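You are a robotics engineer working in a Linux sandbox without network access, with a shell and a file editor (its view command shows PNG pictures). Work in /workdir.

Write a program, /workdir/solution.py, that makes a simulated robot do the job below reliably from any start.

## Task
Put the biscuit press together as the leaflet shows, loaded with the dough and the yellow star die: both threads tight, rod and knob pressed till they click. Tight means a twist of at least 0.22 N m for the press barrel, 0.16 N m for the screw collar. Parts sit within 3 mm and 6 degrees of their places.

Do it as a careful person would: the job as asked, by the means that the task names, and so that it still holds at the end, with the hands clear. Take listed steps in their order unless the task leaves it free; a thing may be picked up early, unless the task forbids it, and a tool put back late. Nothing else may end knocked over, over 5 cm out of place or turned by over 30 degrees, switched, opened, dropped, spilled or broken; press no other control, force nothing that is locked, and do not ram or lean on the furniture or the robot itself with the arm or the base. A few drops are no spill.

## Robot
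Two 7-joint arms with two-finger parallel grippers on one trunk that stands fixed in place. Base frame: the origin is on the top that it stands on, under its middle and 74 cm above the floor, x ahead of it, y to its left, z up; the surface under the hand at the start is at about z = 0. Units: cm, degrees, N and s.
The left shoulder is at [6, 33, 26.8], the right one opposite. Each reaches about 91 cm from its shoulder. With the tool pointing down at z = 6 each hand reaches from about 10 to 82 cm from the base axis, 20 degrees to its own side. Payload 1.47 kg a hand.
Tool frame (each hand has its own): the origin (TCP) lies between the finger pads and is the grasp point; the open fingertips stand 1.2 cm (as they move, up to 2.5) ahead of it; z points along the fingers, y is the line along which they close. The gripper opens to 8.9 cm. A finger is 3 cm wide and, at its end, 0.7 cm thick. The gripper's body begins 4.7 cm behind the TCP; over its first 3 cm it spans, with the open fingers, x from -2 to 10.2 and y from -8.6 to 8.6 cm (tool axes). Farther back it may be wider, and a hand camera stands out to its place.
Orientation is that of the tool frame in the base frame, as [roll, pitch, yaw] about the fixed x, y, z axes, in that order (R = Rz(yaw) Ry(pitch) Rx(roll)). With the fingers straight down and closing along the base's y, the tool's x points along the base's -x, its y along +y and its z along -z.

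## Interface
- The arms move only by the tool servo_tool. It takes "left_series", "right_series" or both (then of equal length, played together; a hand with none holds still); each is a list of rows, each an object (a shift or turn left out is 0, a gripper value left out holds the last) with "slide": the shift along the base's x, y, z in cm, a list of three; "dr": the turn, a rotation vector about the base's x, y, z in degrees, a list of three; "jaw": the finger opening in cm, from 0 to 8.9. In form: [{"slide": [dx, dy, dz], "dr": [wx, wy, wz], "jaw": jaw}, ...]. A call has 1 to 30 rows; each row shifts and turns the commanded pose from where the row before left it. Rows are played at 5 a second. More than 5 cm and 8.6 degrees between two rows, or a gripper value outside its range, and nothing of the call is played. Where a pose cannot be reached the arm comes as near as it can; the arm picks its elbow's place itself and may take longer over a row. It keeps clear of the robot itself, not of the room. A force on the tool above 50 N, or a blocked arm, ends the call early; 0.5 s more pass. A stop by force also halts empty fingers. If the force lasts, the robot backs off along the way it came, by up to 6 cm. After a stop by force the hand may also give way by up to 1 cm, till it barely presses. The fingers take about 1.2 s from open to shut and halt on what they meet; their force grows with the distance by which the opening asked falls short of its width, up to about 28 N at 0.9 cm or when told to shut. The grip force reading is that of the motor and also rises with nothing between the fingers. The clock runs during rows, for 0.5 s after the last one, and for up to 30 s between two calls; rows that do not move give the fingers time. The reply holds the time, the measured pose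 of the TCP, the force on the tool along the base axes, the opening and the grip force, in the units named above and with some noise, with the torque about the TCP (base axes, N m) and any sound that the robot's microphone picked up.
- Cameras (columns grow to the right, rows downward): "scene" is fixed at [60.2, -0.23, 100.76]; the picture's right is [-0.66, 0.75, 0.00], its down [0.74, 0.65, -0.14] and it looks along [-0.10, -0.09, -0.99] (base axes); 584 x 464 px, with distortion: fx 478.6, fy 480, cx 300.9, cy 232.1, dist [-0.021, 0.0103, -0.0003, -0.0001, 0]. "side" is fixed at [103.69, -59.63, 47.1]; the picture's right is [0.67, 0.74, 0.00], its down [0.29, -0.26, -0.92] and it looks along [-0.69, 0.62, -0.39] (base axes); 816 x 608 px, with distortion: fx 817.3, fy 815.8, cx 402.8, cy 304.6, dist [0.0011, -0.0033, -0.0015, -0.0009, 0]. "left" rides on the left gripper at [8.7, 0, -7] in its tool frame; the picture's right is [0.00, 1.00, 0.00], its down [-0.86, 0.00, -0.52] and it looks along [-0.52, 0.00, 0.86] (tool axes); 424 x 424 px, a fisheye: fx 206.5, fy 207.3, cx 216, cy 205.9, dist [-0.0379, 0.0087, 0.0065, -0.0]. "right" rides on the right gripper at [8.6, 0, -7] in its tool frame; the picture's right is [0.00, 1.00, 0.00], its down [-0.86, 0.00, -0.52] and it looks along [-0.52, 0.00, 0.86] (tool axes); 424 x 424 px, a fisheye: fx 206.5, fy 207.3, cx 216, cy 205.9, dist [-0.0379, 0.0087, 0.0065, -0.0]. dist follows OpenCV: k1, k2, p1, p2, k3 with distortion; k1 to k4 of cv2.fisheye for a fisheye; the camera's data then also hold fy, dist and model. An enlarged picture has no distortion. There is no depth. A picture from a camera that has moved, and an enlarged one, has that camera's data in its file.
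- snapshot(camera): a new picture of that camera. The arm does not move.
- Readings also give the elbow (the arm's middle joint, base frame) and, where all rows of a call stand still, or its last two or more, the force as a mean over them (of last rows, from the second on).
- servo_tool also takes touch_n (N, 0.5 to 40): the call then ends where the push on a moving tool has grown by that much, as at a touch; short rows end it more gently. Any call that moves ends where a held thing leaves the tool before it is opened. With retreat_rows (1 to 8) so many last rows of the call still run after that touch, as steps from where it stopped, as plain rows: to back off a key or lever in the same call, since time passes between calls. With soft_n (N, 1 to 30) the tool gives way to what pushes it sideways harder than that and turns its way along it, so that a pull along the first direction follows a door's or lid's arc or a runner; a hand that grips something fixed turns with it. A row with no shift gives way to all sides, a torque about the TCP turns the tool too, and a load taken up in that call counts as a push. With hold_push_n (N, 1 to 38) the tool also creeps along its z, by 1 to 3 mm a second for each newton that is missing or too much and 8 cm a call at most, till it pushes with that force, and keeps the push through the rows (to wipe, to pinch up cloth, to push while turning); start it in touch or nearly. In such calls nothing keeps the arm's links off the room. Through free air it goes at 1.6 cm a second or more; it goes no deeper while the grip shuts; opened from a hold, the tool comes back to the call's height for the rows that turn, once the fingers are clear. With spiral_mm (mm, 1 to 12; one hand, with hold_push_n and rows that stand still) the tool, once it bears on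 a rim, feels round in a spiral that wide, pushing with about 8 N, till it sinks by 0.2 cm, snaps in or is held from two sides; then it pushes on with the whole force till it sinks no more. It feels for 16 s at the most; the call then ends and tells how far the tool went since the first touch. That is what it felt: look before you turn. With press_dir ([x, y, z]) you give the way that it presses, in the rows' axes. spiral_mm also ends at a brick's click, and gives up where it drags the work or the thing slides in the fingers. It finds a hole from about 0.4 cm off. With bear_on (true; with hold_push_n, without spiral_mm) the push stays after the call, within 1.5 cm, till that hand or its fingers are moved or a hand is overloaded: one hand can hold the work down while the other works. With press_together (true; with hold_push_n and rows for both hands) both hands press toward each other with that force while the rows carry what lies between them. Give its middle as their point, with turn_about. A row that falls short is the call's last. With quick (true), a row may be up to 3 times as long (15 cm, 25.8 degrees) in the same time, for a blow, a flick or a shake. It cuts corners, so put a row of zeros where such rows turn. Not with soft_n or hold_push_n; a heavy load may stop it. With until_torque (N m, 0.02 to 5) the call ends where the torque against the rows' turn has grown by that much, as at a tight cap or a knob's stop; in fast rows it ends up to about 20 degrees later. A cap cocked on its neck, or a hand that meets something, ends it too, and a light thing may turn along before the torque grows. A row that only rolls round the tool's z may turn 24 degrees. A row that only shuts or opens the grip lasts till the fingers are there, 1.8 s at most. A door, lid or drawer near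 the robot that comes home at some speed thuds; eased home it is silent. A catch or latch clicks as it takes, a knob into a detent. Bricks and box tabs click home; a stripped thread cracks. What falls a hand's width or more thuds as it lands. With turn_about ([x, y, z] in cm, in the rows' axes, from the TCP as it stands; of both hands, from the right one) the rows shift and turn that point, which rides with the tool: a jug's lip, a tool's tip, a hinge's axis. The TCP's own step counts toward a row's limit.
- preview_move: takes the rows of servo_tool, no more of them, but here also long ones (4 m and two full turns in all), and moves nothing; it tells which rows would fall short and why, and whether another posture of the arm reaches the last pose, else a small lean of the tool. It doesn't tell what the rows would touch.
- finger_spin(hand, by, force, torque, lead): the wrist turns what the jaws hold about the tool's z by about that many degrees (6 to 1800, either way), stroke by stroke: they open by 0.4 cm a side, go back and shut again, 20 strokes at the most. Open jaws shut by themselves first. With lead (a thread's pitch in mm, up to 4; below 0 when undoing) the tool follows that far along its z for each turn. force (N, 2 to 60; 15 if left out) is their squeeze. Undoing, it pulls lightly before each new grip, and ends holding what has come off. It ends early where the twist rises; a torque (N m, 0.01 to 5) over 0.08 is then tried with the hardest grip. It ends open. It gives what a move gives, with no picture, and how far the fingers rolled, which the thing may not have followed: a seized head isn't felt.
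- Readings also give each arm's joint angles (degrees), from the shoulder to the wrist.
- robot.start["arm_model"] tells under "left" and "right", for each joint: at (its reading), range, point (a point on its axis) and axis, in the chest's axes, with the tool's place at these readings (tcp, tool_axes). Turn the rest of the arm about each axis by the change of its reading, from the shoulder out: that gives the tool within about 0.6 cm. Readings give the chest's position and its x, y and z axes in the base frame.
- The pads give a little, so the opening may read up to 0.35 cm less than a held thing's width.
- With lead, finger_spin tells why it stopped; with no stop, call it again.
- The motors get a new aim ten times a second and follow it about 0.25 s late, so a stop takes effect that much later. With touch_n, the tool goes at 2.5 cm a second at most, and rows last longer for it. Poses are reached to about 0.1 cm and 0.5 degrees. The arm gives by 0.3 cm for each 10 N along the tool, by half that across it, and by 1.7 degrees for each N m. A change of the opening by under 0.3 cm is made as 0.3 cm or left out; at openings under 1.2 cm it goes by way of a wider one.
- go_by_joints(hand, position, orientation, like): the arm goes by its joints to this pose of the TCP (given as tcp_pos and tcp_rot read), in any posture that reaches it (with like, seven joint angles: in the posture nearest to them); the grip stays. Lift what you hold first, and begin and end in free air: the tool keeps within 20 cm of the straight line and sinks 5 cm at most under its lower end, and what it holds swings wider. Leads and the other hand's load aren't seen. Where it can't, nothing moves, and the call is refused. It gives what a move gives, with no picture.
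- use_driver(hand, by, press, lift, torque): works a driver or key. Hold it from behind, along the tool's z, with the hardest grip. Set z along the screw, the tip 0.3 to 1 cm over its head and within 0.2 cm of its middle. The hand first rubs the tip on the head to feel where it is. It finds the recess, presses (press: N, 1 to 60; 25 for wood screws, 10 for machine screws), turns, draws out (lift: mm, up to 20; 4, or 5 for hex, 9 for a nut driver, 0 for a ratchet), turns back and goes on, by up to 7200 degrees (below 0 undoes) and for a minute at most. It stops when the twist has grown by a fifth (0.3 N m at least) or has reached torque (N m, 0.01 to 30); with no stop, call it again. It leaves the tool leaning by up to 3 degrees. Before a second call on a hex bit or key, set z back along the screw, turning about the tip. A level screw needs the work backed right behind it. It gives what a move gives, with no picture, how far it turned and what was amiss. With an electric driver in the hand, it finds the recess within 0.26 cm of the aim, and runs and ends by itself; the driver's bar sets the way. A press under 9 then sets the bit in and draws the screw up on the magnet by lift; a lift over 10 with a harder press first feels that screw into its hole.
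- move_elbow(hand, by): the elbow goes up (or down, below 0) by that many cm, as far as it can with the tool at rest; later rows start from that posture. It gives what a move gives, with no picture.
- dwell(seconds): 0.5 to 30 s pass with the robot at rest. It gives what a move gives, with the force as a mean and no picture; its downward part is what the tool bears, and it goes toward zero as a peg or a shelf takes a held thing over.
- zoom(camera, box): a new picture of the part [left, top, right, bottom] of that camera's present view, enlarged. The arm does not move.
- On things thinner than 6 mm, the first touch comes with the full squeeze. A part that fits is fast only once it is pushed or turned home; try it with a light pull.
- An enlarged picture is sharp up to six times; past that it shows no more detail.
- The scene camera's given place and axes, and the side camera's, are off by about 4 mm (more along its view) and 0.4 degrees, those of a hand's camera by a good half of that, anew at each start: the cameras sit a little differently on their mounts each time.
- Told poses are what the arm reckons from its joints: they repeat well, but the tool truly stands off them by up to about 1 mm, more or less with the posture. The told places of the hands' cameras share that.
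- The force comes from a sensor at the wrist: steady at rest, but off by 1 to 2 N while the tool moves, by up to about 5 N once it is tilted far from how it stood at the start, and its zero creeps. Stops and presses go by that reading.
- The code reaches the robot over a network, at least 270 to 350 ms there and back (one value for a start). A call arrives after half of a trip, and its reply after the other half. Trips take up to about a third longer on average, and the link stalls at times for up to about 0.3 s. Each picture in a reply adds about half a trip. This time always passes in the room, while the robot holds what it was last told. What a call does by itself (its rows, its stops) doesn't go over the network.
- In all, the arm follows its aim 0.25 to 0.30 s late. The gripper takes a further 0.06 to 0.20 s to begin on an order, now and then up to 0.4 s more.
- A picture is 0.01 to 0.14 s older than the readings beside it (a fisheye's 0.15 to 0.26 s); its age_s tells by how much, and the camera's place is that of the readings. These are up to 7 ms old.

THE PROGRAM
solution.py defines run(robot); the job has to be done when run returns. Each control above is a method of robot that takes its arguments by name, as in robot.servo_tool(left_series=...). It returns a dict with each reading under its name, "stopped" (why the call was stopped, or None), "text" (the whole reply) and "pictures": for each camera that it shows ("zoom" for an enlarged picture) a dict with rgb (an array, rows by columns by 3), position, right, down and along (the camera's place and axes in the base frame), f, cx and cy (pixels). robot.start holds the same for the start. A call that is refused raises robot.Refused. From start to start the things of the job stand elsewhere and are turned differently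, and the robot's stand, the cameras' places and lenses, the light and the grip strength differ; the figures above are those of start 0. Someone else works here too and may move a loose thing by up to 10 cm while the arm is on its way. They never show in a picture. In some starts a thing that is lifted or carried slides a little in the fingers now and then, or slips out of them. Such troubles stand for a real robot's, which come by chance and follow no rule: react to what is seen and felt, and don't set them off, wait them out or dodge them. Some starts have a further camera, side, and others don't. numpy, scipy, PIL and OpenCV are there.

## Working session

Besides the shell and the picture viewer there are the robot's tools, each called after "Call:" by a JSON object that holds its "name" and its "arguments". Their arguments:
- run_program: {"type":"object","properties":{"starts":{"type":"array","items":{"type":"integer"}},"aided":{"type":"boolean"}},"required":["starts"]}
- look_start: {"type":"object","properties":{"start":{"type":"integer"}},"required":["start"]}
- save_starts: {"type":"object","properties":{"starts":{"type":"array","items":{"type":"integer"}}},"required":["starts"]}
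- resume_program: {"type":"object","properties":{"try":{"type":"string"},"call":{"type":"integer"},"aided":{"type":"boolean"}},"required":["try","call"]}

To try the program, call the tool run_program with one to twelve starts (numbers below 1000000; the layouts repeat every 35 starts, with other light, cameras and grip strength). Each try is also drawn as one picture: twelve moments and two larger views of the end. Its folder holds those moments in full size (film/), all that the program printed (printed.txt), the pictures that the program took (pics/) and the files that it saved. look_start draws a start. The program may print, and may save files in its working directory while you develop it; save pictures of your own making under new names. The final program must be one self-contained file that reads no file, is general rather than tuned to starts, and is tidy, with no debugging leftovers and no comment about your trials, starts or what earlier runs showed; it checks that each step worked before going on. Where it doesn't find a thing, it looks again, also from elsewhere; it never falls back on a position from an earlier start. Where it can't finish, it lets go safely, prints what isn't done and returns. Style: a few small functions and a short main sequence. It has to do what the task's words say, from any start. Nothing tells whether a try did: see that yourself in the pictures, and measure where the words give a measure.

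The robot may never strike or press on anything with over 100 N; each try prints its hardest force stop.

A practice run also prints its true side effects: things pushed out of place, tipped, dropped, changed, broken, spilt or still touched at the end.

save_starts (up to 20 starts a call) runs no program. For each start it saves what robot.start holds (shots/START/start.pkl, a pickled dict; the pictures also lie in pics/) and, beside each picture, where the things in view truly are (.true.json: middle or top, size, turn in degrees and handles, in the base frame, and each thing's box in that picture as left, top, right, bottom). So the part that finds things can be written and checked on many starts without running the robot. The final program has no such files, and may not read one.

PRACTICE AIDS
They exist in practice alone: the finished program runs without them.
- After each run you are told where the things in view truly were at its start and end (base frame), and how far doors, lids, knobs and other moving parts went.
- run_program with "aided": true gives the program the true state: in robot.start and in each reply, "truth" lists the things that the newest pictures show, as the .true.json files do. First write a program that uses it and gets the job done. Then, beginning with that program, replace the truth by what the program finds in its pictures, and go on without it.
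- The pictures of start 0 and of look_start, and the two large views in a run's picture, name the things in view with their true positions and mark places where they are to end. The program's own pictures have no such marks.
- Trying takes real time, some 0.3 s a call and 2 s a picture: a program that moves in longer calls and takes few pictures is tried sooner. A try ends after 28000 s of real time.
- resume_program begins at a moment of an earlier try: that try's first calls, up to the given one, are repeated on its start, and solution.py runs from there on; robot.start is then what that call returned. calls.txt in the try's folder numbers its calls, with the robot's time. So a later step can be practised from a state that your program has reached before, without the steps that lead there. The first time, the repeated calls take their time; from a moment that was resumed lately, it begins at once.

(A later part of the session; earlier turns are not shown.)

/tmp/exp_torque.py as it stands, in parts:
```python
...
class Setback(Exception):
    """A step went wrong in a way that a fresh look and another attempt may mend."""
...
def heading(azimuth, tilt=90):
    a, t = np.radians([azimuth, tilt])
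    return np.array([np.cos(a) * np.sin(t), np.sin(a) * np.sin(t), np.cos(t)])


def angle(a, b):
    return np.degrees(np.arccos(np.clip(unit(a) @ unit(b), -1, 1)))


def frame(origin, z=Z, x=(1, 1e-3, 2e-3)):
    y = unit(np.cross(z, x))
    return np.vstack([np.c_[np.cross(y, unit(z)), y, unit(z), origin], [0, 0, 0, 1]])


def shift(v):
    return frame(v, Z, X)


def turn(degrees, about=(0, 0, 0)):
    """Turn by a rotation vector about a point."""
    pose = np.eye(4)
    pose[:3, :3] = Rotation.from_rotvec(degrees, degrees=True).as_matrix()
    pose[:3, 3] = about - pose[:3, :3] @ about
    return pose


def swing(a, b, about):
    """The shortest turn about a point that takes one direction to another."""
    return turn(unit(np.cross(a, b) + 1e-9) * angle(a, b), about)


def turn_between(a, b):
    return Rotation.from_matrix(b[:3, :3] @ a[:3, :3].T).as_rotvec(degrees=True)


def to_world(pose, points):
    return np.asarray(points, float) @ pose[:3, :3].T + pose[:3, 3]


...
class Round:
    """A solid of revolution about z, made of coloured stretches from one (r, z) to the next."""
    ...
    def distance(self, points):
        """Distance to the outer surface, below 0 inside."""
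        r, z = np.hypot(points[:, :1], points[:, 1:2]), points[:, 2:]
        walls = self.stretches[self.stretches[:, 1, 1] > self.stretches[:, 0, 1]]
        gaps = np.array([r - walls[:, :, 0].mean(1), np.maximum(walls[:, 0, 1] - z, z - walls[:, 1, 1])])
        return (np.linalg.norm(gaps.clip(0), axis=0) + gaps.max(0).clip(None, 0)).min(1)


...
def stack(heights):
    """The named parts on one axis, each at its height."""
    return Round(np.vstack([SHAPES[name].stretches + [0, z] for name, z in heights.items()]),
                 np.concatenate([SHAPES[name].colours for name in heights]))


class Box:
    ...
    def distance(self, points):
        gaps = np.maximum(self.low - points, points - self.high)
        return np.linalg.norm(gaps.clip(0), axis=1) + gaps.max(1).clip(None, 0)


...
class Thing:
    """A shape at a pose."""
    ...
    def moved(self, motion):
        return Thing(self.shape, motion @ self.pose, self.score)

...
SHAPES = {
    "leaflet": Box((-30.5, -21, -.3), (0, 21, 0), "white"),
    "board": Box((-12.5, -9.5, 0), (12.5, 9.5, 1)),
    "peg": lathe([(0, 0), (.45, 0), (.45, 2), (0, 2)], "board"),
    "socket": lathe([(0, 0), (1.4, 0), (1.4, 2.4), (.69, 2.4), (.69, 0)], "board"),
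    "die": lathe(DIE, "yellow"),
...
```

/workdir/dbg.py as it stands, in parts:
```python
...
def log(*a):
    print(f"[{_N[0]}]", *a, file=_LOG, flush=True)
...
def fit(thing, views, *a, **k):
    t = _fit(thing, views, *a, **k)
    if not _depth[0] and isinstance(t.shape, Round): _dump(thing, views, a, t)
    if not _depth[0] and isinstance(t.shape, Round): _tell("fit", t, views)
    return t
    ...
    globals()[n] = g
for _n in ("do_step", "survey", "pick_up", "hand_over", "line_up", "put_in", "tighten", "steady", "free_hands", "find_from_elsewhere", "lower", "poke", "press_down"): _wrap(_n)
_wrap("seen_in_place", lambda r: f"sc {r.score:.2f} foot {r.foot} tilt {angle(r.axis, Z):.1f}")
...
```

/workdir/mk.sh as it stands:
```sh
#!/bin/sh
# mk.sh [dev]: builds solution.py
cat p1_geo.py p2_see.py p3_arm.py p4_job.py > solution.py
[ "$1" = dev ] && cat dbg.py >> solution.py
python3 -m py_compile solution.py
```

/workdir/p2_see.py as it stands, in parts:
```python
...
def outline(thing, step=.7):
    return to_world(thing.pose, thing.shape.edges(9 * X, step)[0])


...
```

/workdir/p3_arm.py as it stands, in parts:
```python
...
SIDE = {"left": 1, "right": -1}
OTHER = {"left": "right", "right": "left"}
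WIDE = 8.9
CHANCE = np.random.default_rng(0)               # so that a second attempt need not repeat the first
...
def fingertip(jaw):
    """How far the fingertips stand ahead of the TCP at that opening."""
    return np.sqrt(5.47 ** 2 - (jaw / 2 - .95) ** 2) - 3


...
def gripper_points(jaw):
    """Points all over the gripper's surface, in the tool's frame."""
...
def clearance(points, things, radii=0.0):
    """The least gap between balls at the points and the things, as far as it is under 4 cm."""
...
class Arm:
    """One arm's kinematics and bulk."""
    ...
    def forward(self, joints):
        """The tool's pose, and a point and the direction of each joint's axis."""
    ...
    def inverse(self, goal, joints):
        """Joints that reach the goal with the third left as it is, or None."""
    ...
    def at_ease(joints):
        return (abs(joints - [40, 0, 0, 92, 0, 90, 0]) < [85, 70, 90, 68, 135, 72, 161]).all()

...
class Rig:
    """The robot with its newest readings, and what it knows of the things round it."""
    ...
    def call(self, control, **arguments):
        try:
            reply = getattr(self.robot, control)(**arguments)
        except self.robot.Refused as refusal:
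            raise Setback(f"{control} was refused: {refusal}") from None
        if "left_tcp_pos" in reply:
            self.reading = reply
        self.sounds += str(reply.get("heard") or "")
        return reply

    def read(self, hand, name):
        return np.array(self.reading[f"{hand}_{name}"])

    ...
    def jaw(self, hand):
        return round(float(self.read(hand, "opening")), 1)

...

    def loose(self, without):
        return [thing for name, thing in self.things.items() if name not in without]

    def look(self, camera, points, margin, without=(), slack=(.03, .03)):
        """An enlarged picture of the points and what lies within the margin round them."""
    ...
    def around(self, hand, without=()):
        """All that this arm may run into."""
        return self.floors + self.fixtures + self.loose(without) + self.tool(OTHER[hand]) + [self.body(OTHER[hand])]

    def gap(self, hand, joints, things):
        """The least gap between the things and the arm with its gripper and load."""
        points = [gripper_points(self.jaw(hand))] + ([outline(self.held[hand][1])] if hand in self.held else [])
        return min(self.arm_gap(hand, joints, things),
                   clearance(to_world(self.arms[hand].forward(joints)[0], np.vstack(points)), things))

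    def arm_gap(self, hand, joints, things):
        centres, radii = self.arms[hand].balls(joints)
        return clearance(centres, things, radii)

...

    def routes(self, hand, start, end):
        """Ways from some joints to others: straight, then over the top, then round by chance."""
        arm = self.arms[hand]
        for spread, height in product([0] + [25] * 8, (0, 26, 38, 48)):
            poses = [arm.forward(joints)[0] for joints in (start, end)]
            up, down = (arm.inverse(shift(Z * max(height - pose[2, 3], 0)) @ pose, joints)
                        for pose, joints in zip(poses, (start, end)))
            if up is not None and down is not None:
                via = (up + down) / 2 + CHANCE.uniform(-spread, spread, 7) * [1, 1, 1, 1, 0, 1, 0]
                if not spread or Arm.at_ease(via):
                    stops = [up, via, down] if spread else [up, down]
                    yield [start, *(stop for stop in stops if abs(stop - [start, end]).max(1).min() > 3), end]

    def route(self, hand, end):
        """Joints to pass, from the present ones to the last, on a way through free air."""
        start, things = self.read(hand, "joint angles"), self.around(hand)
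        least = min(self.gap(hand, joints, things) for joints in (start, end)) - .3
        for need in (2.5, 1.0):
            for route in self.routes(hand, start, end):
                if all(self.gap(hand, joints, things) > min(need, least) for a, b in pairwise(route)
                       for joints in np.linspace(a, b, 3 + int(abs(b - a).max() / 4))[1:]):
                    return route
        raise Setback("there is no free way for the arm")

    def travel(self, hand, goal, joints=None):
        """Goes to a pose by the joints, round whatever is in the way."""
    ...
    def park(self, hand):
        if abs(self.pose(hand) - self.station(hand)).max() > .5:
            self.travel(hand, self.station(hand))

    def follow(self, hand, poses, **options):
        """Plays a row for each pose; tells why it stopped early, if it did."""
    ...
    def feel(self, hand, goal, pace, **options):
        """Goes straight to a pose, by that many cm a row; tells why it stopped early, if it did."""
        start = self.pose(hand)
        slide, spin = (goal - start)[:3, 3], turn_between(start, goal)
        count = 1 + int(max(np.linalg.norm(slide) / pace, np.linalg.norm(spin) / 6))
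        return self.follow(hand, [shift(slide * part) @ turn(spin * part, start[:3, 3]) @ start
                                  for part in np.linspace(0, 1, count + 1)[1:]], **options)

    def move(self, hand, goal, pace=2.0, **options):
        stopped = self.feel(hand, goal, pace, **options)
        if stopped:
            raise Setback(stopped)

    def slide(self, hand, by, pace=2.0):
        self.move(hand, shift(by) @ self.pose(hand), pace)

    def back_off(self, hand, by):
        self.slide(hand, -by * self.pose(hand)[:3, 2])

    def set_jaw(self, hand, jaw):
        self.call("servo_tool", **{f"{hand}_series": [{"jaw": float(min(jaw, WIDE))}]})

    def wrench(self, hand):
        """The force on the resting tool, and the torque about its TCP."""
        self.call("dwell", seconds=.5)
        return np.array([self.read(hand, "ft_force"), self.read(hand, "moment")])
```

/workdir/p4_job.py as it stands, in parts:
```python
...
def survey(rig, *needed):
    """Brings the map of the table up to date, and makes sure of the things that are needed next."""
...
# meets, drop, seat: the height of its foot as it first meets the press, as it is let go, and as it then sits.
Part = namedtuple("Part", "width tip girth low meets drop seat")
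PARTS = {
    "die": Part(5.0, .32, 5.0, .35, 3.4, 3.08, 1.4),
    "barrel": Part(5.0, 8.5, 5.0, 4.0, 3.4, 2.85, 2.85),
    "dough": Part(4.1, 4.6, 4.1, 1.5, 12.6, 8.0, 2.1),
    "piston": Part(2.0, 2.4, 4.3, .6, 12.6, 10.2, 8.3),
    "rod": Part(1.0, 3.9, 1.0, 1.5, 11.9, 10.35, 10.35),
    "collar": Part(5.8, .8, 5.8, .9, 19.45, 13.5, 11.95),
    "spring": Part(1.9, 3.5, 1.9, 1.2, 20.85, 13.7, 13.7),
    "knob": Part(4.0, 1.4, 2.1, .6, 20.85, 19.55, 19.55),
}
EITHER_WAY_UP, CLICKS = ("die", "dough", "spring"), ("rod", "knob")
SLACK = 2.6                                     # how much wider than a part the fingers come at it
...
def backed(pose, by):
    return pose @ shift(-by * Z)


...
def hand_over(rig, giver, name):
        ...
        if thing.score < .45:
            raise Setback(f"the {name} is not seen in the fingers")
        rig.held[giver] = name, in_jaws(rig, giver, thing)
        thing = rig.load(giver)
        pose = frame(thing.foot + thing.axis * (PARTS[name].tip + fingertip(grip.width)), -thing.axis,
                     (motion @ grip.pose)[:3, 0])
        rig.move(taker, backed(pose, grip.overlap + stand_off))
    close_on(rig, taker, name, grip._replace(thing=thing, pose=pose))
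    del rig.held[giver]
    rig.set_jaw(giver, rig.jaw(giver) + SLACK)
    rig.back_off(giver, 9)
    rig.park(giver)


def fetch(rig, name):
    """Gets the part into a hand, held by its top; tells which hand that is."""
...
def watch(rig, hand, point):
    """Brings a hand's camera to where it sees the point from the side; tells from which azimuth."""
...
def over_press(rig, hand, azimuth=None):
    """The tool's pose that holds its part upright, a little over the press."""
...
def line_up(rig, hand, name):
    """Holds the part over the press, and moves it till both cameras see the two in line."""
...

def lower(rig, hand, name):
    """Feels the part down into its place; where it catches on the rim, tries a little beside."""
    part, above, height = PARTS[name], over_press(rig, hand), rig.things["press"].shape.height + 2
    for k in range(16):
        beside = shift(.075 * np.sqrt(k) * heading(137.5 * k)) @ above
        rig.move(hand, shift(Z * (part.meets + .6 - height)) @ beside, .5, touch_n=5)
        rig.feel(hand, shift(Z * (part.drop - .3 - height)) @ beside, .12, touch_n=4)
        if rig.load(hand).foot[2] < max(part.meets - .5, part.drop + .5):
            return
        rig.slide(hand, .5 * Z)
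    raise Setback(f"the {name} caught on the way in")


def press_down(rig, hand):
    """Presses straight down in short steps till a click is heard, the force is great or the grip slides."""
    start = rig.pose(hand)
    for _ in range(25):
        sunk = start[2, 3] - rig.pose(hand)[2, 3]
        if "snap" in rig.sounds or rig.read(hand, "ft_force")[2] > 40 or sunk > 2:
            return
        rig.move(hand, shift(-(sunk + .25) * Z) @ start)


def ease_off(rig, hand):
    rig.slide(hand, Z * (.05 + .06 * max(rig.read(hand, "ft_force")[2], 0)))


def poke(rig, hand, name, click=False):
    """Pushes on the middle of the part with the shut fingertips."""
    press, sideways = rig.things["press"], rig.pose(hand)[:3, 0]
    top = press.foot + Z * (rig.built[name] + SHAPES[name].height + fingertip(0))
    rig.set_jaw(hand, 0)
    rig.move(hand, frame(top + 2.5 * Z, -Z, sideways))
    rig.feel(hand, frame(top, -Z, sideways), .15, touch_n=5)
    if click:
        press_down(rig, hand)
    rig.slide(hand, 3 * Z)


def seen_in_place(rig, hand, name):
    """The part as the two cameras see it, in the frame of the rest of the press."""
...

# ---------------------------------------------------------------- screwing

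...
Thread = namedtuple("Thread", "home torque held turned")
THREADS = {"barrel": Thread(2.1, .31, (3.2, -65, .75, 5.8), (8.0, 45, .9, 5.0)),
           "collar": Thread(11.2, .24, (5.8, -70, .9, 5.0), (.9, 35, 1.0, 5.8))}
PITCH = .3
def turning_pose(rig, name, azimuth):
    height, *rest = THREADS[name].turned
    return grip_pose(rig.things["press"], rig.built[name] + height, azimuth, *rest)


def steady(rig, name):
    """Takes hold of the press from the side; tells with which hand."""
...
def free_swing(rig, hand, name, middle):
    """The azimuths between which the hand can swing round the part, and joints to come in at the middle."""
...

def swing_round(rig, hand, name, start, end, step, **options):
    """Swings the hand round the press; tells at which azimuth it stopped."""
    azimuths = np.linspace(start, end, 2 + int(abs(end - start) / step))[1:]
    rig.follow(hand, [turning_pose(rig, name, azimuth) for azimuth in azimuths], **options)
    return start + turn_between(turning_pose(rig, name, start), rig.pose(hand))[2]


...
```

Call:
{"name": "run_program", "arguments": {"starts": [3], "aided": true}}

```text
start 3: the program ran to its end; ended at 1373 s after 784 calls; force stops 0; side effects: none; picture: runs/017_start3/film.png
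truly, at the start (base frame, cm): press foot ring middle [46.7, -5.2, 1.7], turned 82.0 degrees; star die middle [50.2, -28.1, 2.4], turned 75.0 degrees; chilled dough log middle [39.1, -18.6, 4.1], turned 155.0 degrees; piston middle [36.4, 20.9, 2.8], turned -23.0 degrees; long spring middle [54.8, 23.9, 3.8], turned 55.0 degrees; press barrel middle [47.4, -19.9, 3.5], turned -178.0 degrees; plunger rod middle [36.8, 25.8, 6.3], turned 92.0 degrees; screw collar middle [45.4, 19.6, 2.3], turned 16.0 degrees; palm knob middle [47.2, 29.7, 2.6], turned -46.0 degrees; biscuit press leaflet middle [19.6, -3.5, 13.3], turned 90.0 degrees; plunger board middle [45.0, 21.1, 1.7], turned 92.0 degrees; die board middle [45.8, -26.9, 1.0], turned 75.0 degrees; flower die middle [55.6, -23.4, 2.4], turned 75.0 degrees; heart die middle [52.4, -35.0, 2.4], turned 75.0 degrees
truly, at the end (base frame, cm): press foot ring middle [47.0, -4.6, 1.7], turned 60.0 degrees; star die middle [47.0, -4.5, 1.8], turned 6.0 degrees; chilled dough log middle [46.9, -4.4, 5.2], turned 178.0 degrees; piston middle [47.0, -4.6, 10.1], turned -144.0 degrees; long spring middle [46.9, -4.6, 16.5], turned 20.0 degrees; press barrel middle [47.0, -4.6, 7.3], turned -98.0 degrees; plunger rod middle [47.0, -4.6, 15.6], turned 47.0 degrees; screw collar middle [47.0, -4.6, 12.5], turned 150.0 degrees; palm knob middle [47.0, -4.6, 21.2], turned -80.0 degrees; heart die middle [52.4, -35.0, 2.4], turned 75.0 degrees; die board middle [45.8, -26.9, 1.0], turned 75.0 degrees; plunger board middle [45.0, 21.1, 1.7], turned 92.0 degrees; flower die middle [55.6, -23.4, 2.4], turned 75.0 degrees; biscuit press leaflet middle [19.6, -3.5, 13.3], turned 90.0 degrees
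collar: servo_tool was refused: row 1 steps farther than a row can; nothing moved
The press is together.
```

```bash
cd /workdir && L=runs/017_start3/log.txt; grep "TQ\|HEARD\|SETBACK\|seen_in\|free_swing" $L | sed 's/ q \[[^]]*\]//; s/^\[[0-9]*\] //; s/  */ /g' | cut -c1-70 | paste - - | column -t -s$'\t'
```

```text
bash: column: command not found
```

```bash
cd /workdir && L=runs/017_start3/log.txt; grep "TQ\|HEARD\|SETBACK\|seen_in" $L | sed 's/ q \[[^]]*\]//; s/^\[[0-9]*\] //; s/  */ /g; s/TQ //; s/0\././g' | cut -c1-90 | paste -d'|' - - - 
```

```text
 seen_in_place -> sc .69 foot [.02 .05 1.47] tilt 1.7 .2s| seen_in_place -> sc .83 foot [-.02 -.04 2.96] tilt .5 .2s|run -119.7 own .01 holder -.02
run -119.2 own .02 holder -.00|run -119.2 own .00 holder .00|run -119.4 own -.03 holder -.04
run -119.8 own .01 holder .05|run -119.3 own .04 holder -.02|run -119.3 own -.09 holder .02
run -119.4 own -.08 holder -.04|run -119.1 own -.07 holder .02|run -118.7 own .04 holder -.08
run -3.4 own -.20 holder .22|0 .2 .2 [-.08 -.12 -.04 -.06] |1 .7 .6 [.18 .18 .19 .16] 
2 1.1 .9 [.35 .32 .28 .28] |3 1.6 1.0 [.45 .49 .41 .48] |4 2.3 1.1 [.52 .53 .48 .53] 
5 2.9 1.2 [.51 .58 .52 .55] |6 3.4 1.3 [.56 .61 .57 .6 ] |7 4.1 1.4 [.71 .74 .67 .72] 
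8 5.0 1.4 [.69 .65 .67 .71] |9 5.4 1.4 [.71 .74 .68 .69] |10 6.0 1.7 [.83 .84 .79 .8 ] 
11 6.5 1.7 [.91 .95 .84 .92] |12 7.2 1.8 [.88 .95 .83 .92] |13 7.8 1.8 [.91 .94 .83 .93] 
14 8.5 1.8 [.96 .95 .89 .89] |15 9.1 1.8 [.94 .93 .87 .87] |16 9.9 2.0 [1.03 1.02 .98 1. ] 
17 1.5 1.9 [.98 1.01 .92 .91] |18 11.3 2.0 [1.04 1.07 .96 1.01] |19 11.7 1.9 [.95 1.01 .91 .97] 
20 12.6 1.9 [1.04 1.04 .99 .99] |21 13.2 1.9 [1.06 1.05 1.03 1.04] |22 13.9 2.0 [1.11 1.13 1.07 1.05] 
23 14.6 2.1 [1.16 1.17 1.11 1.09] |24 15.6 1.8 [.95 .95 .91 .89] |25 16.1 1.9 [1.02 1.01 .98 .93] 
26 17.0 1.9 [1.04 1.09 .99 1.01] |27 17.6 1.9 [1.03 1.06 .97 .97] |28 18.2 2.0 [1.02 1.07 .97 1.02] 
29 19.0 2.0 [1.06 1.13 1.02 1.07] |30 19.4 2.0 [1.02 1.09 .97 1.05] |31 2.2 2.0 [1.13 1.16 1.09 1.12] 
32 21.1 2.1 [1.1 1.15 1.04 1.13] |33 21.5 2.1 [1.07 1.1 1.02 1.08] |34 22.3 2.1 [1.1 1.12 1.03 1.1 ] 
35 23.0 2.0 [1.1 1.09 1.06 1.06] |36 24.0 2.1 [1.07 1.1 1.02 1.1 ] |37 24.4 2.1 [1.05 1.11 1.02 1.06] 
38 25.1 2.1 [1.11 1.12 1.08 1.12] |39 25.8 2.2 [1.13 1.14 1.07 1.12] |40 26.5 2.3 [1.16 1.17 1.12 1.15] 
41 27.1 2.2 [1.18 1.19 1.12 1.17] |42 27.7 2.3 [1.14 1.15 1.12 1.17] |43 28.4 2.3 [1.16 1.19 1.09 1.16] 
44 29.0 2.3 [1.19 1.21 1.13 1.13] | seen_in_place -> sc .44 foot [-.1 .12 2.05] tilt .3 .3s| seen_in_place -> sc .76 foot [-.05 -.09 8.26] tilt .4 .3s
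t700 L 1 rows [46.66 -4.91 16.41] F [-.9 2.8 15.5] Mz -.01 op 1.01 27.8 HEARD snap | seen_in_place -> sc .68 foot [-.04 -.06 1.38] tilt .1 .3s| seen_in_place -> sc .90 foot [ .03 .05 11.87] tilt .5 .3s
run 29.6 own .02 holder -.02|run 29.5 own .01 holder -.08|run 29.7 own .03 holder -.01
run 3.1 own .04 holder -.11|run 29.6 own .01 holder -.00|run 3.2 own .04 holder -.06
run 3.5 own .05 holder -.08|run 29.6 own .05 holder -.01|run 3.1 own .06 holder -.06
run 3.2 own .08 holder .03|run 29.9 own .03 holder -.08|run 29.8 own .04 holder -.08
run 56.4 own -.13 holder .08|run 53.4 own -.18 holder .13|0 .5 .3 [.04 .04 .05 .05] 
1 .7 .5 [.14 .15 .12 .11] |2 1.4 .5 [.15 .14 .13 .13] |3 2.1 .5 [.12 .11 .12 .17] 
4 2.9 .6 [.14 .17 .13 .17] |5 3.6 .5 [.14 .18 .15 .16] |6 4.3 .6 [.15 .2 .11 .16] 
7 5.0 .6 [.15 .23 .16 .21] |8 5.6 .6 [.18 .23 .09 .16] |9 6.3 .6 [.18 .21 .16 .2 ] 
10 7.1 .6 [.15 .17 .11 .13] |11 7.7 .7 [.19 .24 .19 .22] |12 8.4 .7 [.19 .23 .18 .22] 
13 9.0 .7 [.21 .24 .21 .26] |14 9.5 .7 [.23 .26 .2 .25] |15 1.4 .7 [.23 .24 .2 .27] 
16 11.1 .7 [.24 .23 .24 .25] |17 11.7 .7 [.24 .25 .23 .23] |18 12.5 .8 [.27 .26 .24 .25] 
19 13.2 .8 [.26 .25 .23 .25] |20 13.8 .9 [.27 .26 .28 .27] |21 14.4 .8 [.27 .26 .26 .25] 
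22 15.6 .9 [.25 .24 .26 .28] |23 16.2 .8 [.25 .26 .24 .24] |24 16.7 .8 [.26 .24 .23 .25] 
25 17.2 .9 [.24 .28 .26 .29] |26 18.2 .9 [.25 .27 .25 .26] |27 18.8 .9 [.25 .3 .26 .31] 
28 19.4 .9 [.25 .27 .27 .29] |29 19.9 1.2 [.34 .37 .55 .58] |30 2.3 1.5 [.62 .61 .63 .61] 
31 2.9 1.5 [.61 .65 .62 .64] |32 21.6 1.6 [.65 .67 .62 .67] |33 22.4 1.5 [.64 .69 .62 .64] 
34 22.9 1.5 [.69 .69 .65 .66] |35 23.9 1.5 [.59 .6 .56 .59] |36 24.5 1.4 [.59 .61 .61 .61] 
37 25.1 1.5 [.58 .61 .64 .66] |38 25.9 1.5 [.63 .65 .61 .62] |39 26.6 1.5 [.67 .69 .63 .67] 
40 27.8 1.2 [.46 .48 .4 .4 ] |41 28.2 1.4 [.66 .61 .63 .59] |42 29.0 1.1 [.37 .35 .39 .37] 
43 29.8 1.2 [.48 .45 .45 .43] |44 3.6 1.2 [.49 .43 .4 .36] |SETBACK in tighten servo_tool was refused: row 1 steps farther than a row can; nothing mov
 seen_in_place -> sc .87 foot [-.04 .01 13.95] tilt 1.4 .3s|t1360 L 1 rows [46.88 -4.52 23.32] F [ .4 .2 26.4] Mz -.01 op 3.99 27.6 HEARD snap | seen_in_place -> sc .84 foot [-.02 . 19.68] tilt .6 .3s
```

```bash
cd /workdir && python3 - <<'E'
s=open('p4_job.py').read()
a=s.index("def lower(rig"); b=s.index("# ---------------------------------------------------------------- screwing")
s=s[:a]+'''def lower(rig, hand, name):
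    """Feels the part down into its place; where it catches on the rim, tries a little beside."""
    part, above, height = PARTS[name], over_press(rig, hand), rig.things["press"].shape.height + 2
    for k in range(16):
        beside = shift(.075 * np.sqrt(k) * heading(137.5 * k)) @ above
        rig.move(hand, shift(Z * (part.meets + .6 - height)) @ beside, .5, touch_n=5)
        rig.feel(hand, shift(Z * (part.drop - .3 - height)) @ beside, .12, touch_n=4)
        if rig.load(hand).foot[2] < max(part.meets - .5, part.drop + .5):
            return
        rig.slide(hand, .5 * Z)
    raise Setback(f"the {name} caught on the way in")


def press_down(rig, hand):
    """Presses straight down in short steps till a click is heard, the force is great or the grip slides."""
    start = rig.pose(hand)
    for _ in range(25):
        sunk = start[2, 3] - rig.pose(hand)[2, 3]
        if "snap" in rig.sounds or rig.read(hand, "ft_force")[2] > 40 or sunk > 2:
            return
        rig.move(hand, shift(-(sunk + .25) * Z) @ start)


def build(rig, name, height):
    """Notes that the part now sits at that height in the press, or with None that it is not there."""
    rig.built = {part: z for part, z in {**rig.built, name: height}.items() if z is not None}
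    rig.things["press"] = Thing(stack(rig.built), rig.things["press"].pose)


def put_in(rig, hand, name):
    """Lowers the part into the press and lets go, once it is seen that the press is still under it."""
    line_up(rig, hand, name)
    press, rig.sounds = rig.things["press"], ""
    lower(rig, hand, name)
    seen = fit(press, [rig.look(OTHER[hand], outline(press), 2, ["press"])], (1, 1, 1, .5, .5, .5), 1)
    if seen.score < .45:
        raise Setback("the press is no longer under the part")
    if name in CLICKS:
        press_down(rig, hand)
    rig.slide(hand, Z * (.05 + .06 * max(rig.read(hand, "ft_force")[2], 0)))
    rig.let_go(hand)
    build(rig, name, PARTS[name].seat)
    rig.slide(hand, Z * (rig.things["press"].shape.height + 5.5 - rig.pose(hand)[2, 3]))


def poke(rig, hand, name):
    """Pushes on the middle of the part with the shut fingertips, till it clicks if it should."""
    top = rig.things["press"].foot + Z * (rig.built[name] + SHAPES[name].height + fingertip(0))
    above = frame(top * [1, 1, 0] + Z * (rig.things["press"].shape.height + 6), -Z, X)
    rig.set_jaw(hand, 0)
    rig.travel(hand, above)
    rig.feel(hand, frame(top - .3 * Z, -Z, X), .15, touch_n=5)
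    if name in CLICKS:
        press_down(rig, hand)
    rig.move(hand, above, 1.0)


def seen_in_place(rig, hand, name):
    """The part as that hand's camera sees it, in the frame of the rest of the press."""
    press, height = rig.things["press"], rig.built[name]
    watch(rig, hand, press.foot + press.shape.height * Z)
    view = rig.look(hand, outline(press), 3, ["press"])
    rest = Thing(stack({part: z for part, z in rig.built.items() if part != name}), press.pose)
    cover = [Thing(SHAPES[name], press.pose @ shift(height * Z))] * (name not in ("die", "dough", "piston"))
    screens, view.screens = view.screens, view.screens + cover
    rest = fit(rest, [view], (1, 1, .3, .5, .5, .5), 1.5)
    if rest.score < .5:
        raise Setback("the press is no longer where it was")
    solid = rest.shape.colours != "glass"
    view.screens = screens + [Thing(Round(rest.shape.stretches[solid], rest.shape.colours[solid]), rest.pose)]
    thing = fit(Thing(SHAPES[name], rest.pose @ shift(height * Z)), [view], (.1, .1, 1, 4, 4, 4), .8)
    return thing.moved(np.linalg.inv(rest.pose))


def check(rig, name):
    """Makes sure that the part sits as it should, looking from both sides and pushing it home if need be."""
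    hand, scores = min(SIDE, key=lambda hand: -rig.pose(hand)[2, 2]), []
    if name in CLICKS and "snap" not in rig.sounds:
        poke(rig, OTHER[hand], name)
        if "snap" not in rig.sounds:
            raise Setback(f"the {name} did not click")
    for _ in range(3):
        thing = seen_in_place(rig, hand, name)
        scores.append(thing.score)
        if thing.score > PARTS[name].shows:
            if abs(thing.foot[2] - rig.built[name]) < .45 and angle(thing.axis, Z) < 6:
                return
            if name not in THREADS:
                poke(rig, OTHER[hand], name)
        rig.park(hand)
        hand = OTHER[hand]
    if max(scores) < PARTS[name].shows:
        build(rig, name, None)
    raise Setback(f"the {name} is not seen in its place")


'''+s[b:]
s=s.replace('''Part = namedtuple("Part", "width tip girth low meets drop seat")
PARTS = {
    "die": Part(5.0, .32, 5.0, .35, 3.4, 3.08, 1.4),
    "barrel": Part(5.0, 8.5, 5.0, 4.0, 3.4, 2.85, 2.85),
    "dough": Part(4.1, 4.6, 4.1, 1.5, 12.6, 8.0, 2.1),
    "piston": Part(2.0, 2.4, 4.3, .6, 12.6, 10.2, 8.3),
    "rod": Part(1.0, 3.9, 1.0, 1.5, 11.9, 10.35, 10.35),
    "collar": Part(5.8, .8, 5.8, .9, 19.45, 13.5, 11.95),
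    "spring": Part(1.9, 3.5, 1.9, 1.2, 20.85, 13.7, 13.7),
    "knob": Part(4.0, 1.4, 2.1, .6, 20.85, 19.55, 19.55),
}''','''# shows: the least match that it gives when it is in the press.
Part = namedtuple("Part", "width tip girth low meets drop seat shows")
PARTS = {
    "die": Part(5.0, .32, 5.0, .35, 3.4, 3.08, 1.4, .4),
    "barrel": Part(5.0, 8.5, 5.0, 4.0, 3.4, 2.85, 2.85, .55),
    "dough": Part(4.1, 4.6, 4.1, 1.5, 12.6, 8.0, 2.1, .2),
    "piston": Part(2.0, 2.4, 4.3, .6, 12.6, 10.2, 8.3, .45),
    "rod": Part(1.0, 3.9, 1.0, 1.5, 11.9, 10.35, 10.35, .3),
    "collar": Part(5.8, .8, 5.8, .9, 19.45, 13.5, 11.95, .55),
    "spring": Part(1.9, 3.5, 1.9, 1.2, 20.85, 13.7, 13.7, .5),
    "knob": Part(4.0, 1.4, 2.1, .6, 20.85, 19.6, 19.6, .55),
}''')
s=s.replace('Thread(2.1, .31,','Thread(2.1, .4,').replace('Thread(11.2, .24,','Thread(11.2, .3,')
a=s.index("def swing_round(")
s=s[:a]+'''def short_of(rig, hand, name, azimuth):
    """How many degrees the hand has still to turn clockwise to reach that azimuth."""
    return turn_between(turning_pose(rig, name, azimuth), rig.pose(hand))[2]


def swing_round(rig, hand, name, end, step, **options):
    """Swings the hand round the press, by that many degrees a row."""
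    way = short_of(rig, hand, name, end)
    azimuths = np.linspace(end + way, end, 2 + int(abs(way) / step))[1:]
    rig.follow(hand, [turning_pose(rig, name, azimuth) for azimuth in azimuths], **options)


def twist(rig, holder, rest):
    """The clockwise torque about the press's axis that the holding hand bears, beyond its rest."""
    force, torque = rig.wrench(holder) - rest
    return -torque[2] - np.cross(rig.pose(holder)[:3, 3] - rig.things["press"].foot, force)[2] / 100


def snug(rig, hand, name, last, rest):
    """Turns on degree by degree while the thread resists; tells whether it came tight."""
    for step in range(int(min(short_of(rig, hand, name, last), 30))):
        rig.move(hand, turn(-Z, rig.things["press"].foot) @ rig.pose(hand))
        torque = twist(rig, OTHER[hand], rest)
        if torque > THREADS[name].torque or step > 2 and torque < .08:
            return torque > THREADS[name].torque
    return False


def stroke(rig, hand, name, last, gently):
    """Grips the part, turns it on till the swing ends or it is tight, and lets go; tells if it is tight."""
    thread, rest = THREADS[name], rig.wrench(OTHER[hand])
    rig.set_jaw(hand, 0)
    if abs(rig.jaw(hand) - thread.turned[-1]) > .4:
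        raise Setback(f"the fingers missed the {name}")
    tight = gently and snug(rig, hand, name, last, rest)
    for _ in range(8):
        way = short_of(rig, hand, name, last)
        if tight or way < 3:
            break
        swing_round(rig, hand, name, last, 2.5, until_torque=.22)
        rig.built[name] = max(thread.home, rig.built[name] - PITCH * (way - short_of(rig, hand, name, last)) / 360)
        tight = snug(rig, hand, name, last, rest)
    rig.set_jaw(hand, thread.turned[-1] + 1.6)
    return tight


def tighten(rig, name):
    """One hand holds the press while the other screws the part down, till it is tight twice running."""
    holder = steady(rig, name)
    hand, (x, y, _), tight = OTHER[holder], rig.pose(holder)[:3, 2], 0
    rig.set_jaw(hand, THREADS[name].turned[-1] + 1.6)
    swings = [free_swing(rig, hand, name, np.degrees(np.arctan2(y, x)) + off) for off in (0, 20, -20, 40, -40)]
    first, middle, last, joints = max(swings, key=lambda swing: swing[0] - swing[2])
    if first - last < 30:
        raise Setback(f"there is no room to turn the {name}")
    rig.travel(hand, backed(turning_pose(rig, name, middle), 11), joints)
    rig.move(hand, turning_pose(rig, name, middle), .5, touch_n=6)
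    for _ in range(int(2000 / (first - last))):
        swing_round(rig, hand, name, (first + last) / 2 if tight else first, 6)
        tight = tight + 1 if stroke(rig, hand, name, last, tight > 0) else 0
        if tight == 2:
            break
    swing_round(rig, hand, name, middle, 6)
    rig.back_off(hand, 11)
    rig.set_jaw(holder, WIDE)
    rig.back_off(holder, 9)
    if tight < 2:
        raise Setback(f"the {name} did not come tight")
    build(rig, name, THREADS[name].home)


# ---------------------------------------------------------------- the job

def put_down(rig, hand):
    """Sets what the hand holds on a free stretch of the table."""
    upright = swing(rig.pose(hand)[:3, 2], -Z, 0 * Z)
    things, load = rig.fixtures + rig.loose(()) + rig.floors[1:], rig.held[hand][1]
    spots = [np.array([x, SIDE[hand] * y, 0]) for x, y in product(range(36, 62, 3), range(-10, 36, 3))]
    spot = max(spots, key=lambda spot: min(thing.distance(spot[None])[0] for thing in things))
    pose = frame(spot, -Z, X if rig.pose(hand)[2, 2] > -.7 else (upright @ rig.pose(hand))[:3, 0])
    depth = -min(outline(load.moved(pose))[:, 2].min(), -2.5)
    rig.travel(hand, shift(Z * (depth + 6)) @ pose)
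    rig.feel(hand, shift(Z * (depth - 1)) @ pose, .2, touch_n=3)
    rig.let_go(hand)
    rig.back_off(hand, 12)


def recover(rig, keep):
    """Draws both hands back from the work; a part in the fingers is kept or put down."""
    rig.call("dwell", seconds=1)
    for hand in SIDE:
        if hand not in rig.held:
            rig.set_jaw(hand, rig.jaw(hand) + 2)
    for hand in sorted(SIDE, key=lambda hand: -rig.pose(hand)[2, 3]):
        if rig.gap(hand, rig.read(hand, "joint angles"), rig.around(hand)) < 2.5 and rig.pose(hand)[2, 3] < 30:
            rig.feel(hand, backed(rig.pose(hand), 10), 1.0, touch_n=15)
    for hand in list(rig.held) * (not keep):
        rig.park(OTHER[hand])
        put_down(rig, hand)


def do_step(rig, name):
    survey(rig, "press", name)
    if name not in rig.built:
        put_in(rig, fetch(rig, name), name)
    check(rig, name)
    if name in THREADS:
        survey(rig, "press")
        tighten(rig, name)
        check(rig, name)


def went_well(action, *arguments):
    try:
        action(*arguments)
    except Setback as setback:
        print(f"Setback: {setback}.")
        return False
    return True


def persist(rig, name):
    """Tries a step till it is done; tells whether it is."""
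    for rig.setbacks in range(ATTEMPTS):
        if went_well(do_step, rig, name):
            return True
        any(went_well(recover, rig, rig.setbacks % 3 < 2) for _ in range(2))
    return False


def run(robot):
    rig, left = Rig(robot), list(PARTS)
    while left and persist(rig, left[0]):
        left.pop(0)
    for hand in SIDE:
        went_well(rig.park, hand)
    print(f"Not done: {', '.join(left)}." if left else "The press is together.")
'''
s=s.replace("def put_down(rig, hand):",'''ATTEMPTS = 9


def put_down(rig, hand):''')
s=s.replace('''    del rig.held[giver]
    rig.set_jaw(giver, rig.jaw(giver) + SLACK)
''','''    rig.let_go(giver)
''')
open('p4_job.py','w').write(s)

s=open('p3_arm.py').read()
s=s.replace('''        self.sounds += str(reply.get("heard") or "")
''','''        self.sounds += str(reply.get("heard") or "")
        for hand in list(self.held):
            if self.jaw(hand) < .5 or self.read(hand, "grip_force") < .8:
                raise Setback(f"the {self.held.pop(hand)[0]} slipped from the fingers")
''')
s=s.replace('''    def wrench(self''','''    def let_go(self, hand):
        del self.held[hand]
        self.set_jaw(hand, self.jaw(hand) + 2.4)

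    def wrench(self''')
a=s.index("    def routes(self"); b=s.index("    def route(self")
s=s[:a]+'''    def routes(self, hand, start, end):
        """Ways from some joints to others: over all that is loose, or straight, then round by chance."""
        arm = self.arms[hand]
        poses = [arm.forward(joints)[0] for joints in (start, end)]
        hang = max(-(self.tool_points(hand) @ pose[2, :3]).min() for pose in poses)
        safe = max([outline(thing)[:, 2].max() for thing in self.loose(())], default=12) + hang + 2
        far = np.linalg.norm((poses[1] - poses[0])[:2, 3]) > 6
        for spread, height in product([0] + [25] * 8, (safe, 0, 38, 48) if far else (0, safe, 38, 48)):
            up, down = (arm.inverse(shift(Z * max(height - pose[2, 3], 0)) @ pose, joints)
                        for pose, joints in zip(poses, (start, end)))
            if up is not None and down is not None:
                via = (up + down) / 2 + CHANCE.uniform(-spread, spread, 7) * [1, 1, 1, 1, 0, 1, 0]
                if not spread or Arm.at_ease(via):
                    stops = [up, via, down] if spread else [up, down]
                    yield [start, *(stop for stop in stops if abs(stop - [start, end]).max(1).min() > 3), end]

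'''+s[b:]
s=s.replace('''        points = [gripper_points(self.jaw(hand))] + ([outline(self.held[hand][1])] if hand in self.held else [])
        return min(self.arm_gap(hand, joints, things),
                   clearance(to_world(self.arms[hand].forward(joints)[0], np.vstack(points)), things))
''','''        points = to_world(self.arms[hand].forward(joints)[0], self.tool_points(hand))
        return min(self.arm_gap(hand, joints, things), clearance(points, things))
''')
s=s.replace('''    def loose(self''','''    def tool_points(self, hand):
        """Points all over the gripper and what it holds, in the tool's frame."""
        load = [outline(self.held[hand][1])] if hand in self.held else []
        return np.vstack([gripper_points(self.jaw(hand)), *load])

    def loose(self''')
open('p3_arm.py','w').write(s)
d=open('dbg.py').read()
d=d.replace('"free_hands"','"recover", "put_down", "check"')
open('dbg.py','w').write(d)
E
cat > sm.sh <<'E'
#!/bin/sh
# sm.sh RUNPREFIX: one summary block per start
for d in runs/$1_*; do echo "== $d $(tail -1 $d/log.txt)"; grep "SETBACK\|seen_in\|> poke\|> put_down\|> find_from\|Error\|HEARD" $d/log.txt | grep -v "HEARD snap" | sed 's/ q \[[^]]*\]//; s/  */ /g; s/ seen_in_place -> sc//; s/foot \[ *[-0-9.]* *[-0-9.]* */z/; s/ *\] tilt /,/; s/ [0-9.]*s$//; s/.* HEARD/HEARD/; s/0\././' | cut -c1-110 | tr '\n' ';'; echo; done
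E
sh mk.sh dev
```

```text
(no output)
```

Call:
{"name": "run_program", "arguments": {"starts": [0,1,2,4], "aided": true}}

```text
start 0: the program ran to its end; ended at 1200 s after 618 calls; force stops 0; side effects: none; picture: runs/018_start0/film.png
truly, at the start (base frame, cm): press foot ring middle [44.5, -10.5, 1.7], turned 113.0 degrees; star die middle [50.5, -28.0, 2.4], turned 90.0 degrees; chilled dough log middle [42.6, -36.5, 4.1], turned 41.0 degrees; piston middle [53.7, 6.7, 2.8], turned -23.0 degrees; long spring middle [29.6, 16.0, 1.0], turned -99.0 degrees; press barrel middle [32.8, -17.4, 3.2], turned 138.0 degrees; plunger rod middle [38.0, 21.0, 6.3], turned 90.0 degrees; screw collar middle [46.8, 18.5, 2.3], turned -82.0 degrees; palm knob middle [43.2, 27.8, 1.6], turned 94.0 degrees; flower die middle [54.5, -22.0, 2.4], turned 90.0 degrees; die board middle [46.0, -28.0, 1.0], turned 90.0 degrees; plunger board middle [46.0, 16.0, 1.7], turned 90.0 degrees; biscuit press leaflet middle [20.0, -6.0, 13.3], turned 90.0 degrees; heart die middle [54.5, -34.0, 2.4], turned 90.0 degrees
truly, at the end (base frame, cm): press foot ring middle [45.1, -10.5, 1.7], turned 110.0 degrees; star die middle [45.1, -10.4, 1.8], turned -148.0 degrees; chilled dough log middle [45.2, -10.6, 5.2], turned 85.0 degrees; piston middle [45.2, -10.5, 10.1], turned -60.0 degrees; long spring middle [45.2, -10.4, 16.5], turned 88.0 degrees; press barrel middle [45.1, -10.5, 7.4], turned -80.0 degrees; plunger rod middle [45.2, -10.5, 15.6], turned 63.0 degrees; screw collar middle [45.1, -10.5, 12.5], turned 66.0 degrees; palm knob middle [45.2, -10.5, 21.2], turned 62.0 degrees; die board middle [46.0, -28.1, 1.0], turned 90.0 degrees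; heart die middle [54.5, -34.1, 2.4], turned 90.0 degrees; flower die middle [54.6, -22.1, 2.4], turned 90.0 degrees; plunger board middle [46.0, 16.0, 1.7], turned 90.0 degrees; biscuit press leaflet middle [20.0, -6.0, 13.3], turned 90.0 degrees
Setback: there is no room for a grip.
Setback: the spring slipped from the fingers.
The press is together.

start 1: the program ran to its end; ended at 699 s after 374 calls; force stops 0; side effects: none; picture: runs/018_start1/film.png
truly, at the start (base frame, cm): press foot ring middle [47.7, -0.2, 1.7], turned 116.0 degrees; star die middle [53.5, -21.6, 2.4], turned 97.0 degrees; chilled dough log middle [43.3, -15.7, 4.1], turned 35.0 degrees; piston middle [34.7, 10.4, 2.4], turned 125.0 degrees; long spring middle [34.5, 33.7, 1.0], turned -173.0 degrees; press barrel middle [48.5, -30.4, 3.5], turned 175.0 degrees; plunger rod middle [36.1, 26.4, 6.3], turned 94.0 degrees; screw collar middle [52.4, 15.4, 2.3], turned -100.0 degrees; palm knob middle [52.7, 33.3, 1.6], turned 96.0 degrees; flower die middle [56.7, -15.2, 2.4], turned 97.0 degrees; die board middle [49.0, -22.2, 1.0], turned 97.0 degrees; plunger board middle [44.4, 22.0, 1.7], turned 94.0 degrees; heart die middle [58.2, -27.1, 2.4], turned 97.0 degrees; biscuit press leaflet middle [18.7, 5.4, 13.3], turned 89.0 degrees
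truly, at the end (base frame, cm): press foot ring middle [47.9, -0.2, 1.7], turned 117.0 degrees; star die middle [47.9, -0.1, 1.8], turned -168.0 degrees; chilled dough log middle [48.1, -0.3, 5.2], turned 100.0 degrees; piston middle [47.9, -0.2, 10.1], turned 84.0 degrees; long spring middle [34.5, 33.7, 1.0], turned -173.0 degrees; press barrel middle [47.9, -0.2, 7.4], turned -23.0 degrees; plunger rod middle [36.1, 26.4, 6.3], turned 94.0 degrees; screw collar middle [52.4, 15.4, 2.3], turned -100.0 degrees; palm knob middle [52.7, 33.3, 1.6], turned 96.0 degrees; plunger board middle [44.4, 22.0, 1.7], turned 94.0 degrees; die board middle [49.0, -22.2, 1.0], turned 97.0 degrees; heart die middle [58.2, -27.1, 2.4], turned 97.0 degrees; flower die middle [56.7, -15.2, 2.4], turned 97.0 degrees; biscuit press leaflet middle [18.7, 5.4, 13.3], turned 89.0 degrees
Setback: stopped (right hand): the held thing left the tool; the commanded pose is now the measured one.
Setback: the die slipped from the fingers.
Setback: the fingers missed the dough.
Setback: there is no room for a grip.
Setback: there is no room for a grip.
Setback: there is no room for a grip.
Setback: there is no room for a grip.
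Setback: there is no room for a grip.
Setback: there is no room for a grip.
Setback: there is no room for a grip.
Setback: there is no room for a grip.
Setback: there is no room for a grip.
Not done: rod, collar, spring, knob.

start 2: the program ran to its end; ended at 1166 s after 616 calls; force stops 0; side effects: none; picture: runs/018_start2/film.png
truly, at the start (base frame, cm): press foot ring middle [43.1, -1.8, 1.7], turned 110.0 degrees; star die middle [55.2, -22.9, 2.4], turned 92.0 degrees; chilled dough log middle [52.7, -13.6, 4.1], turned -82.0 degrees; piston middle [38.2, 9.4, 2.4], turned -151.0 degrees; long spring middle [54.1, 20.3, 3.8], turned -159.0 degrees; press barrel middle [41.1, -21.9, 3.5], turned -42.0 degrees; plunger rod middle [36.9, 25.4, 6.3], turned 88.0 degrees; screw collar middle [42.3, 18.7, 2.3], turned -165.0 degrees; palm knob middle [48.3, 26.6, 2.6], turned -104.0 degrees; biscuit press leaflet middle [19.1, -4.9, 13.3], turned 88.0 degrees; plunger board middle [44.7, 20.2, 1.7], turned 88.0 degrees; flower die middle [58.9, -16.7, 2.4], turned 92.0 degrees; die board middle [50.7, -23.1, 1.0], turned 92.0 degrees; heart die middle [59.4, -28.7, 2.4], turned 92.0 degrees
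truly, at the end (base frame, cm): press foot ring middle [43.3, -1.7, 1.7], turned 109.0 degrees; star die middle [43.3, -1.8, 1.8], turned -144.0 degrees; chilled dough log middle [43.4, -1.9, 5.2], turned -66.0 degrees; piston middle [43.3, -1.8, 10.1], turned -99.0 degrees; long spring middle [43.2, -1.7, 16.5], turned 168.0 degrees; press barrel middle [43.3, -1.7, 7.4], turned -48.0 degrees; plunger rod middle [43.3, -1.8, 15.5], turned 32.0 degrees; screw collar middle [43.3, -1.7, 12.5], turned -21.0 degrees; palm knob middle [43.3, -1.8, 21.2], turned -137.0 degrees; plunger board middle [44.7, 20.2, 1.7], turned 88.0 degrees; die board middle [50.7, -23.1, 1.0], turned 92.0 degrees; heart die middle [59.4, -28.7, 2.4], turned 92.0 degrees; biscuit press leaflet middle [19.1, -4.9, 13.3], turned 88.0 degrees; flower die middle [58.9, -16.7, 2.4], turned 92.0 degrees
Setback: the dough slipped from the fingers.
The press is together.

start 4: the program ran to its end; ended at 1133 s after 581 calls; force stops 0; side effects: none; picture: runs/018_start4/film.png
truly, at the start (base frame, cm): press foot ring middle [45.1, -1.7, 1.7], turned 108.0 degrees; star die middle [49.7, -25.7, 2.4], turned 81.0 degrees; chilled dough log middle [38.3, -9.3, 2.0], turned 169.0 degrees; piston middle [58.7, 18.4, 2.8], turned -4.0 degrees; long spring middle [58.3, 9.9, 1.0], turned 3.0 degrees; press barrel middle [47.5, -18.1, 3.5], turned 159.0 degrees; plunger rod middle [38.6, 27.9, 6.3], turned 90.0 degrees; screw collar middle [47.2, 15.3, 2.3], turned -93.0 degrees; palm knob middle [46.7, 30.2, 2.6], turned 136.0 degrees; biscuit press leaflet middle [18.8, -4.4, 13.3], turned 94.0 degrees; plunger board middle [46.5, 22.9, 1.7], turned 90.0 degrees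; flower die middle [54.6, -20.4, 2.4], turned 81.0 degrees; die board middle [45.2, -25.0, 1.0], turned 81.0 degrees; heart die middle [52.7, -32.3, 2.4], turned 81.0 degrees
truly, at the end (base frame, cm): press foot ring middle [44.6, -1.7, 1.7], turned 106.0 degrees; star die middle [44.6, -1.7, 1.8], turned -160.0 degrees; chilled dough log middle [44.5, -1.8, 5.2], turned 60.0 degrees; piston middle [44.6, -1.6, 10.1], turned -36.0 degrees; long spring middle [68.3, -2.1, 2.8], turned 108.0 degrees; press barrel middle [44.6, -1.7, 7.4], turned -49.0 degrees; plunger rod middle [44.6, -1.6, 15.6], turned 52.0 degrees; screw collar middle [44.6, -1.7, 12.5], turned 50.0 degrees; palm knob middle [46.7, 30.1, 2.6], turned 137.0 degrees; heart die middle [52.7, -32.3, 2.4], turned 81.0 degrees; die board middle [45.3, -25.0, 1.0], turned 81.0 degrees; plunger board middle [46.5, 22.8, 1.7], turned 90.0 degrees; flower die middle [54.6, -20.4, 2.4], turned 81.0 degrees; biscuit press leaflet middle [18.8, -4.4, 13.3], turned 94.0 degrees
Setback: the fingers missed the spring.
Setback: there is no room for a grip.
Setback: the spring slipped from the fingers.
Setback: there is no room for a grip.
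Setback: there is no room for a grip.
Setback: there is no room for a grip.
Setback: there is no room for a grip.
Setback: there is no room for a grip.
Setback: there is no room for a grip.
Not done: spring, knob.
```

```bash
cd /workdir; sh sm.sh 018
```

```text
== runs/018_start0 [618] cpu 46.926385734
[49] .62 z1.34,0.4;[94] .69 z3.03,0.1;[202] .70 z2.09,1.7;[235] .27 z2.1,2.0;[267] .81 z8.26,0.6;[305] .67 z10.17,0.2;[340] .93 z11.96,0.3;[481] .93 z11.25,0.4;[492] SETBACK in easiest there is no room for a grip;[513] SETBACK in hand_over the spring slipped from the fingers;[523] > find_from_elsewhere ['spring'];[574] .86 z13.73,4.5;[616] .86 z19.66,0.7;
== runs/018_start1 [374] cpu 48.876302641
HEARD thud STOP stopped (right hand): the held thing left the tool; the commanded pose is now the measured one;[31] SETBACK in line_up stopped (right hand): the held thing left the tool; the commanded pose is now the meas;[32] SETBACK in recover the die slipped from the fingers;[68] .60 z1.37,0.3;[113] .76 z3.07,0.5;[228] .77 z2.24,0.4;[240] SETBACK in pick_up the fingers missed the dough;[279] .19 z2.,1.8;[283] .07 z2.18,3.6;[287] .21 z2.08,1.8;[318] .84 z8.31,1.6;[323] SETBACK in easiest there is no room for a grip;[329] SETBACK in easiest there is no room for a grip;[335] SETBACK in easiest there is no room for a grip;[341] SETBACK in easiest there is no room for a grip;[347] SETBACK in easiest there is no room for a grip;[353] SETBACK in easiest there is no room for a grip;[359] SETBACK in easiest there is no room for a grip;[365] SETBACK in easiest there is no room for a grip;[371] SETBACK in easiest there is no room for a grip;
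== runs/018_start2 [616] cpu 44.32130079
[46] .60 z1.39,0.5;[53] > find_from_elsewhere ['press'];[97] .80 z3.08,0.5;[223] .75 z2.24,0.2;[236] SETBACK in pick_up the dough slipped from the fingers;[273] .24 z2.1,1.6;[307] .86 z8.24,0.9;[352] .68 z10.33,2.2;[389] .91 z11.98,0.3;[395] > find_from_elsewhere ['press'];[527] .93 z11.27,0.6;[533] > find_from_elsewhere ['press'];[567] .86 z13.93,2.5;[572] > find_from_elsewhere ['press'];[614] .84 z19.7,0.5;
== runs/018_start4 [581] cpu 65.304587695
[48] .58 z1.42,0.3;[94] .78 z2.98,0.1;[207] .81 z2.24,0.1;[255] .19 z1.97,0.5;[259] .27 z2.13,0.2;[290] .83 z8.27,1.1;[327] .67 z10.07,2.0;[364] .92 z11.9,0.3;[496] .92 z11.2,0.2;[511] SETBACK in pick_up the fingers missed the spring;[521] SETBACK in easiest there is no room for a grip;[540] SETBACK in hand_over the spring slipped from the fingers;[548] SETBACK in easiest there is no room for a grip;[554] SETBACK in easiest there is no room for a grip;[560] SETBACK in easiest there is no room for a grip;[566] SETBACK in easiest there is no room for a grip;[572] SETBACK in easiest there is no room for a grip;[578] SETBACK in easiest there is no room for a grip;
```

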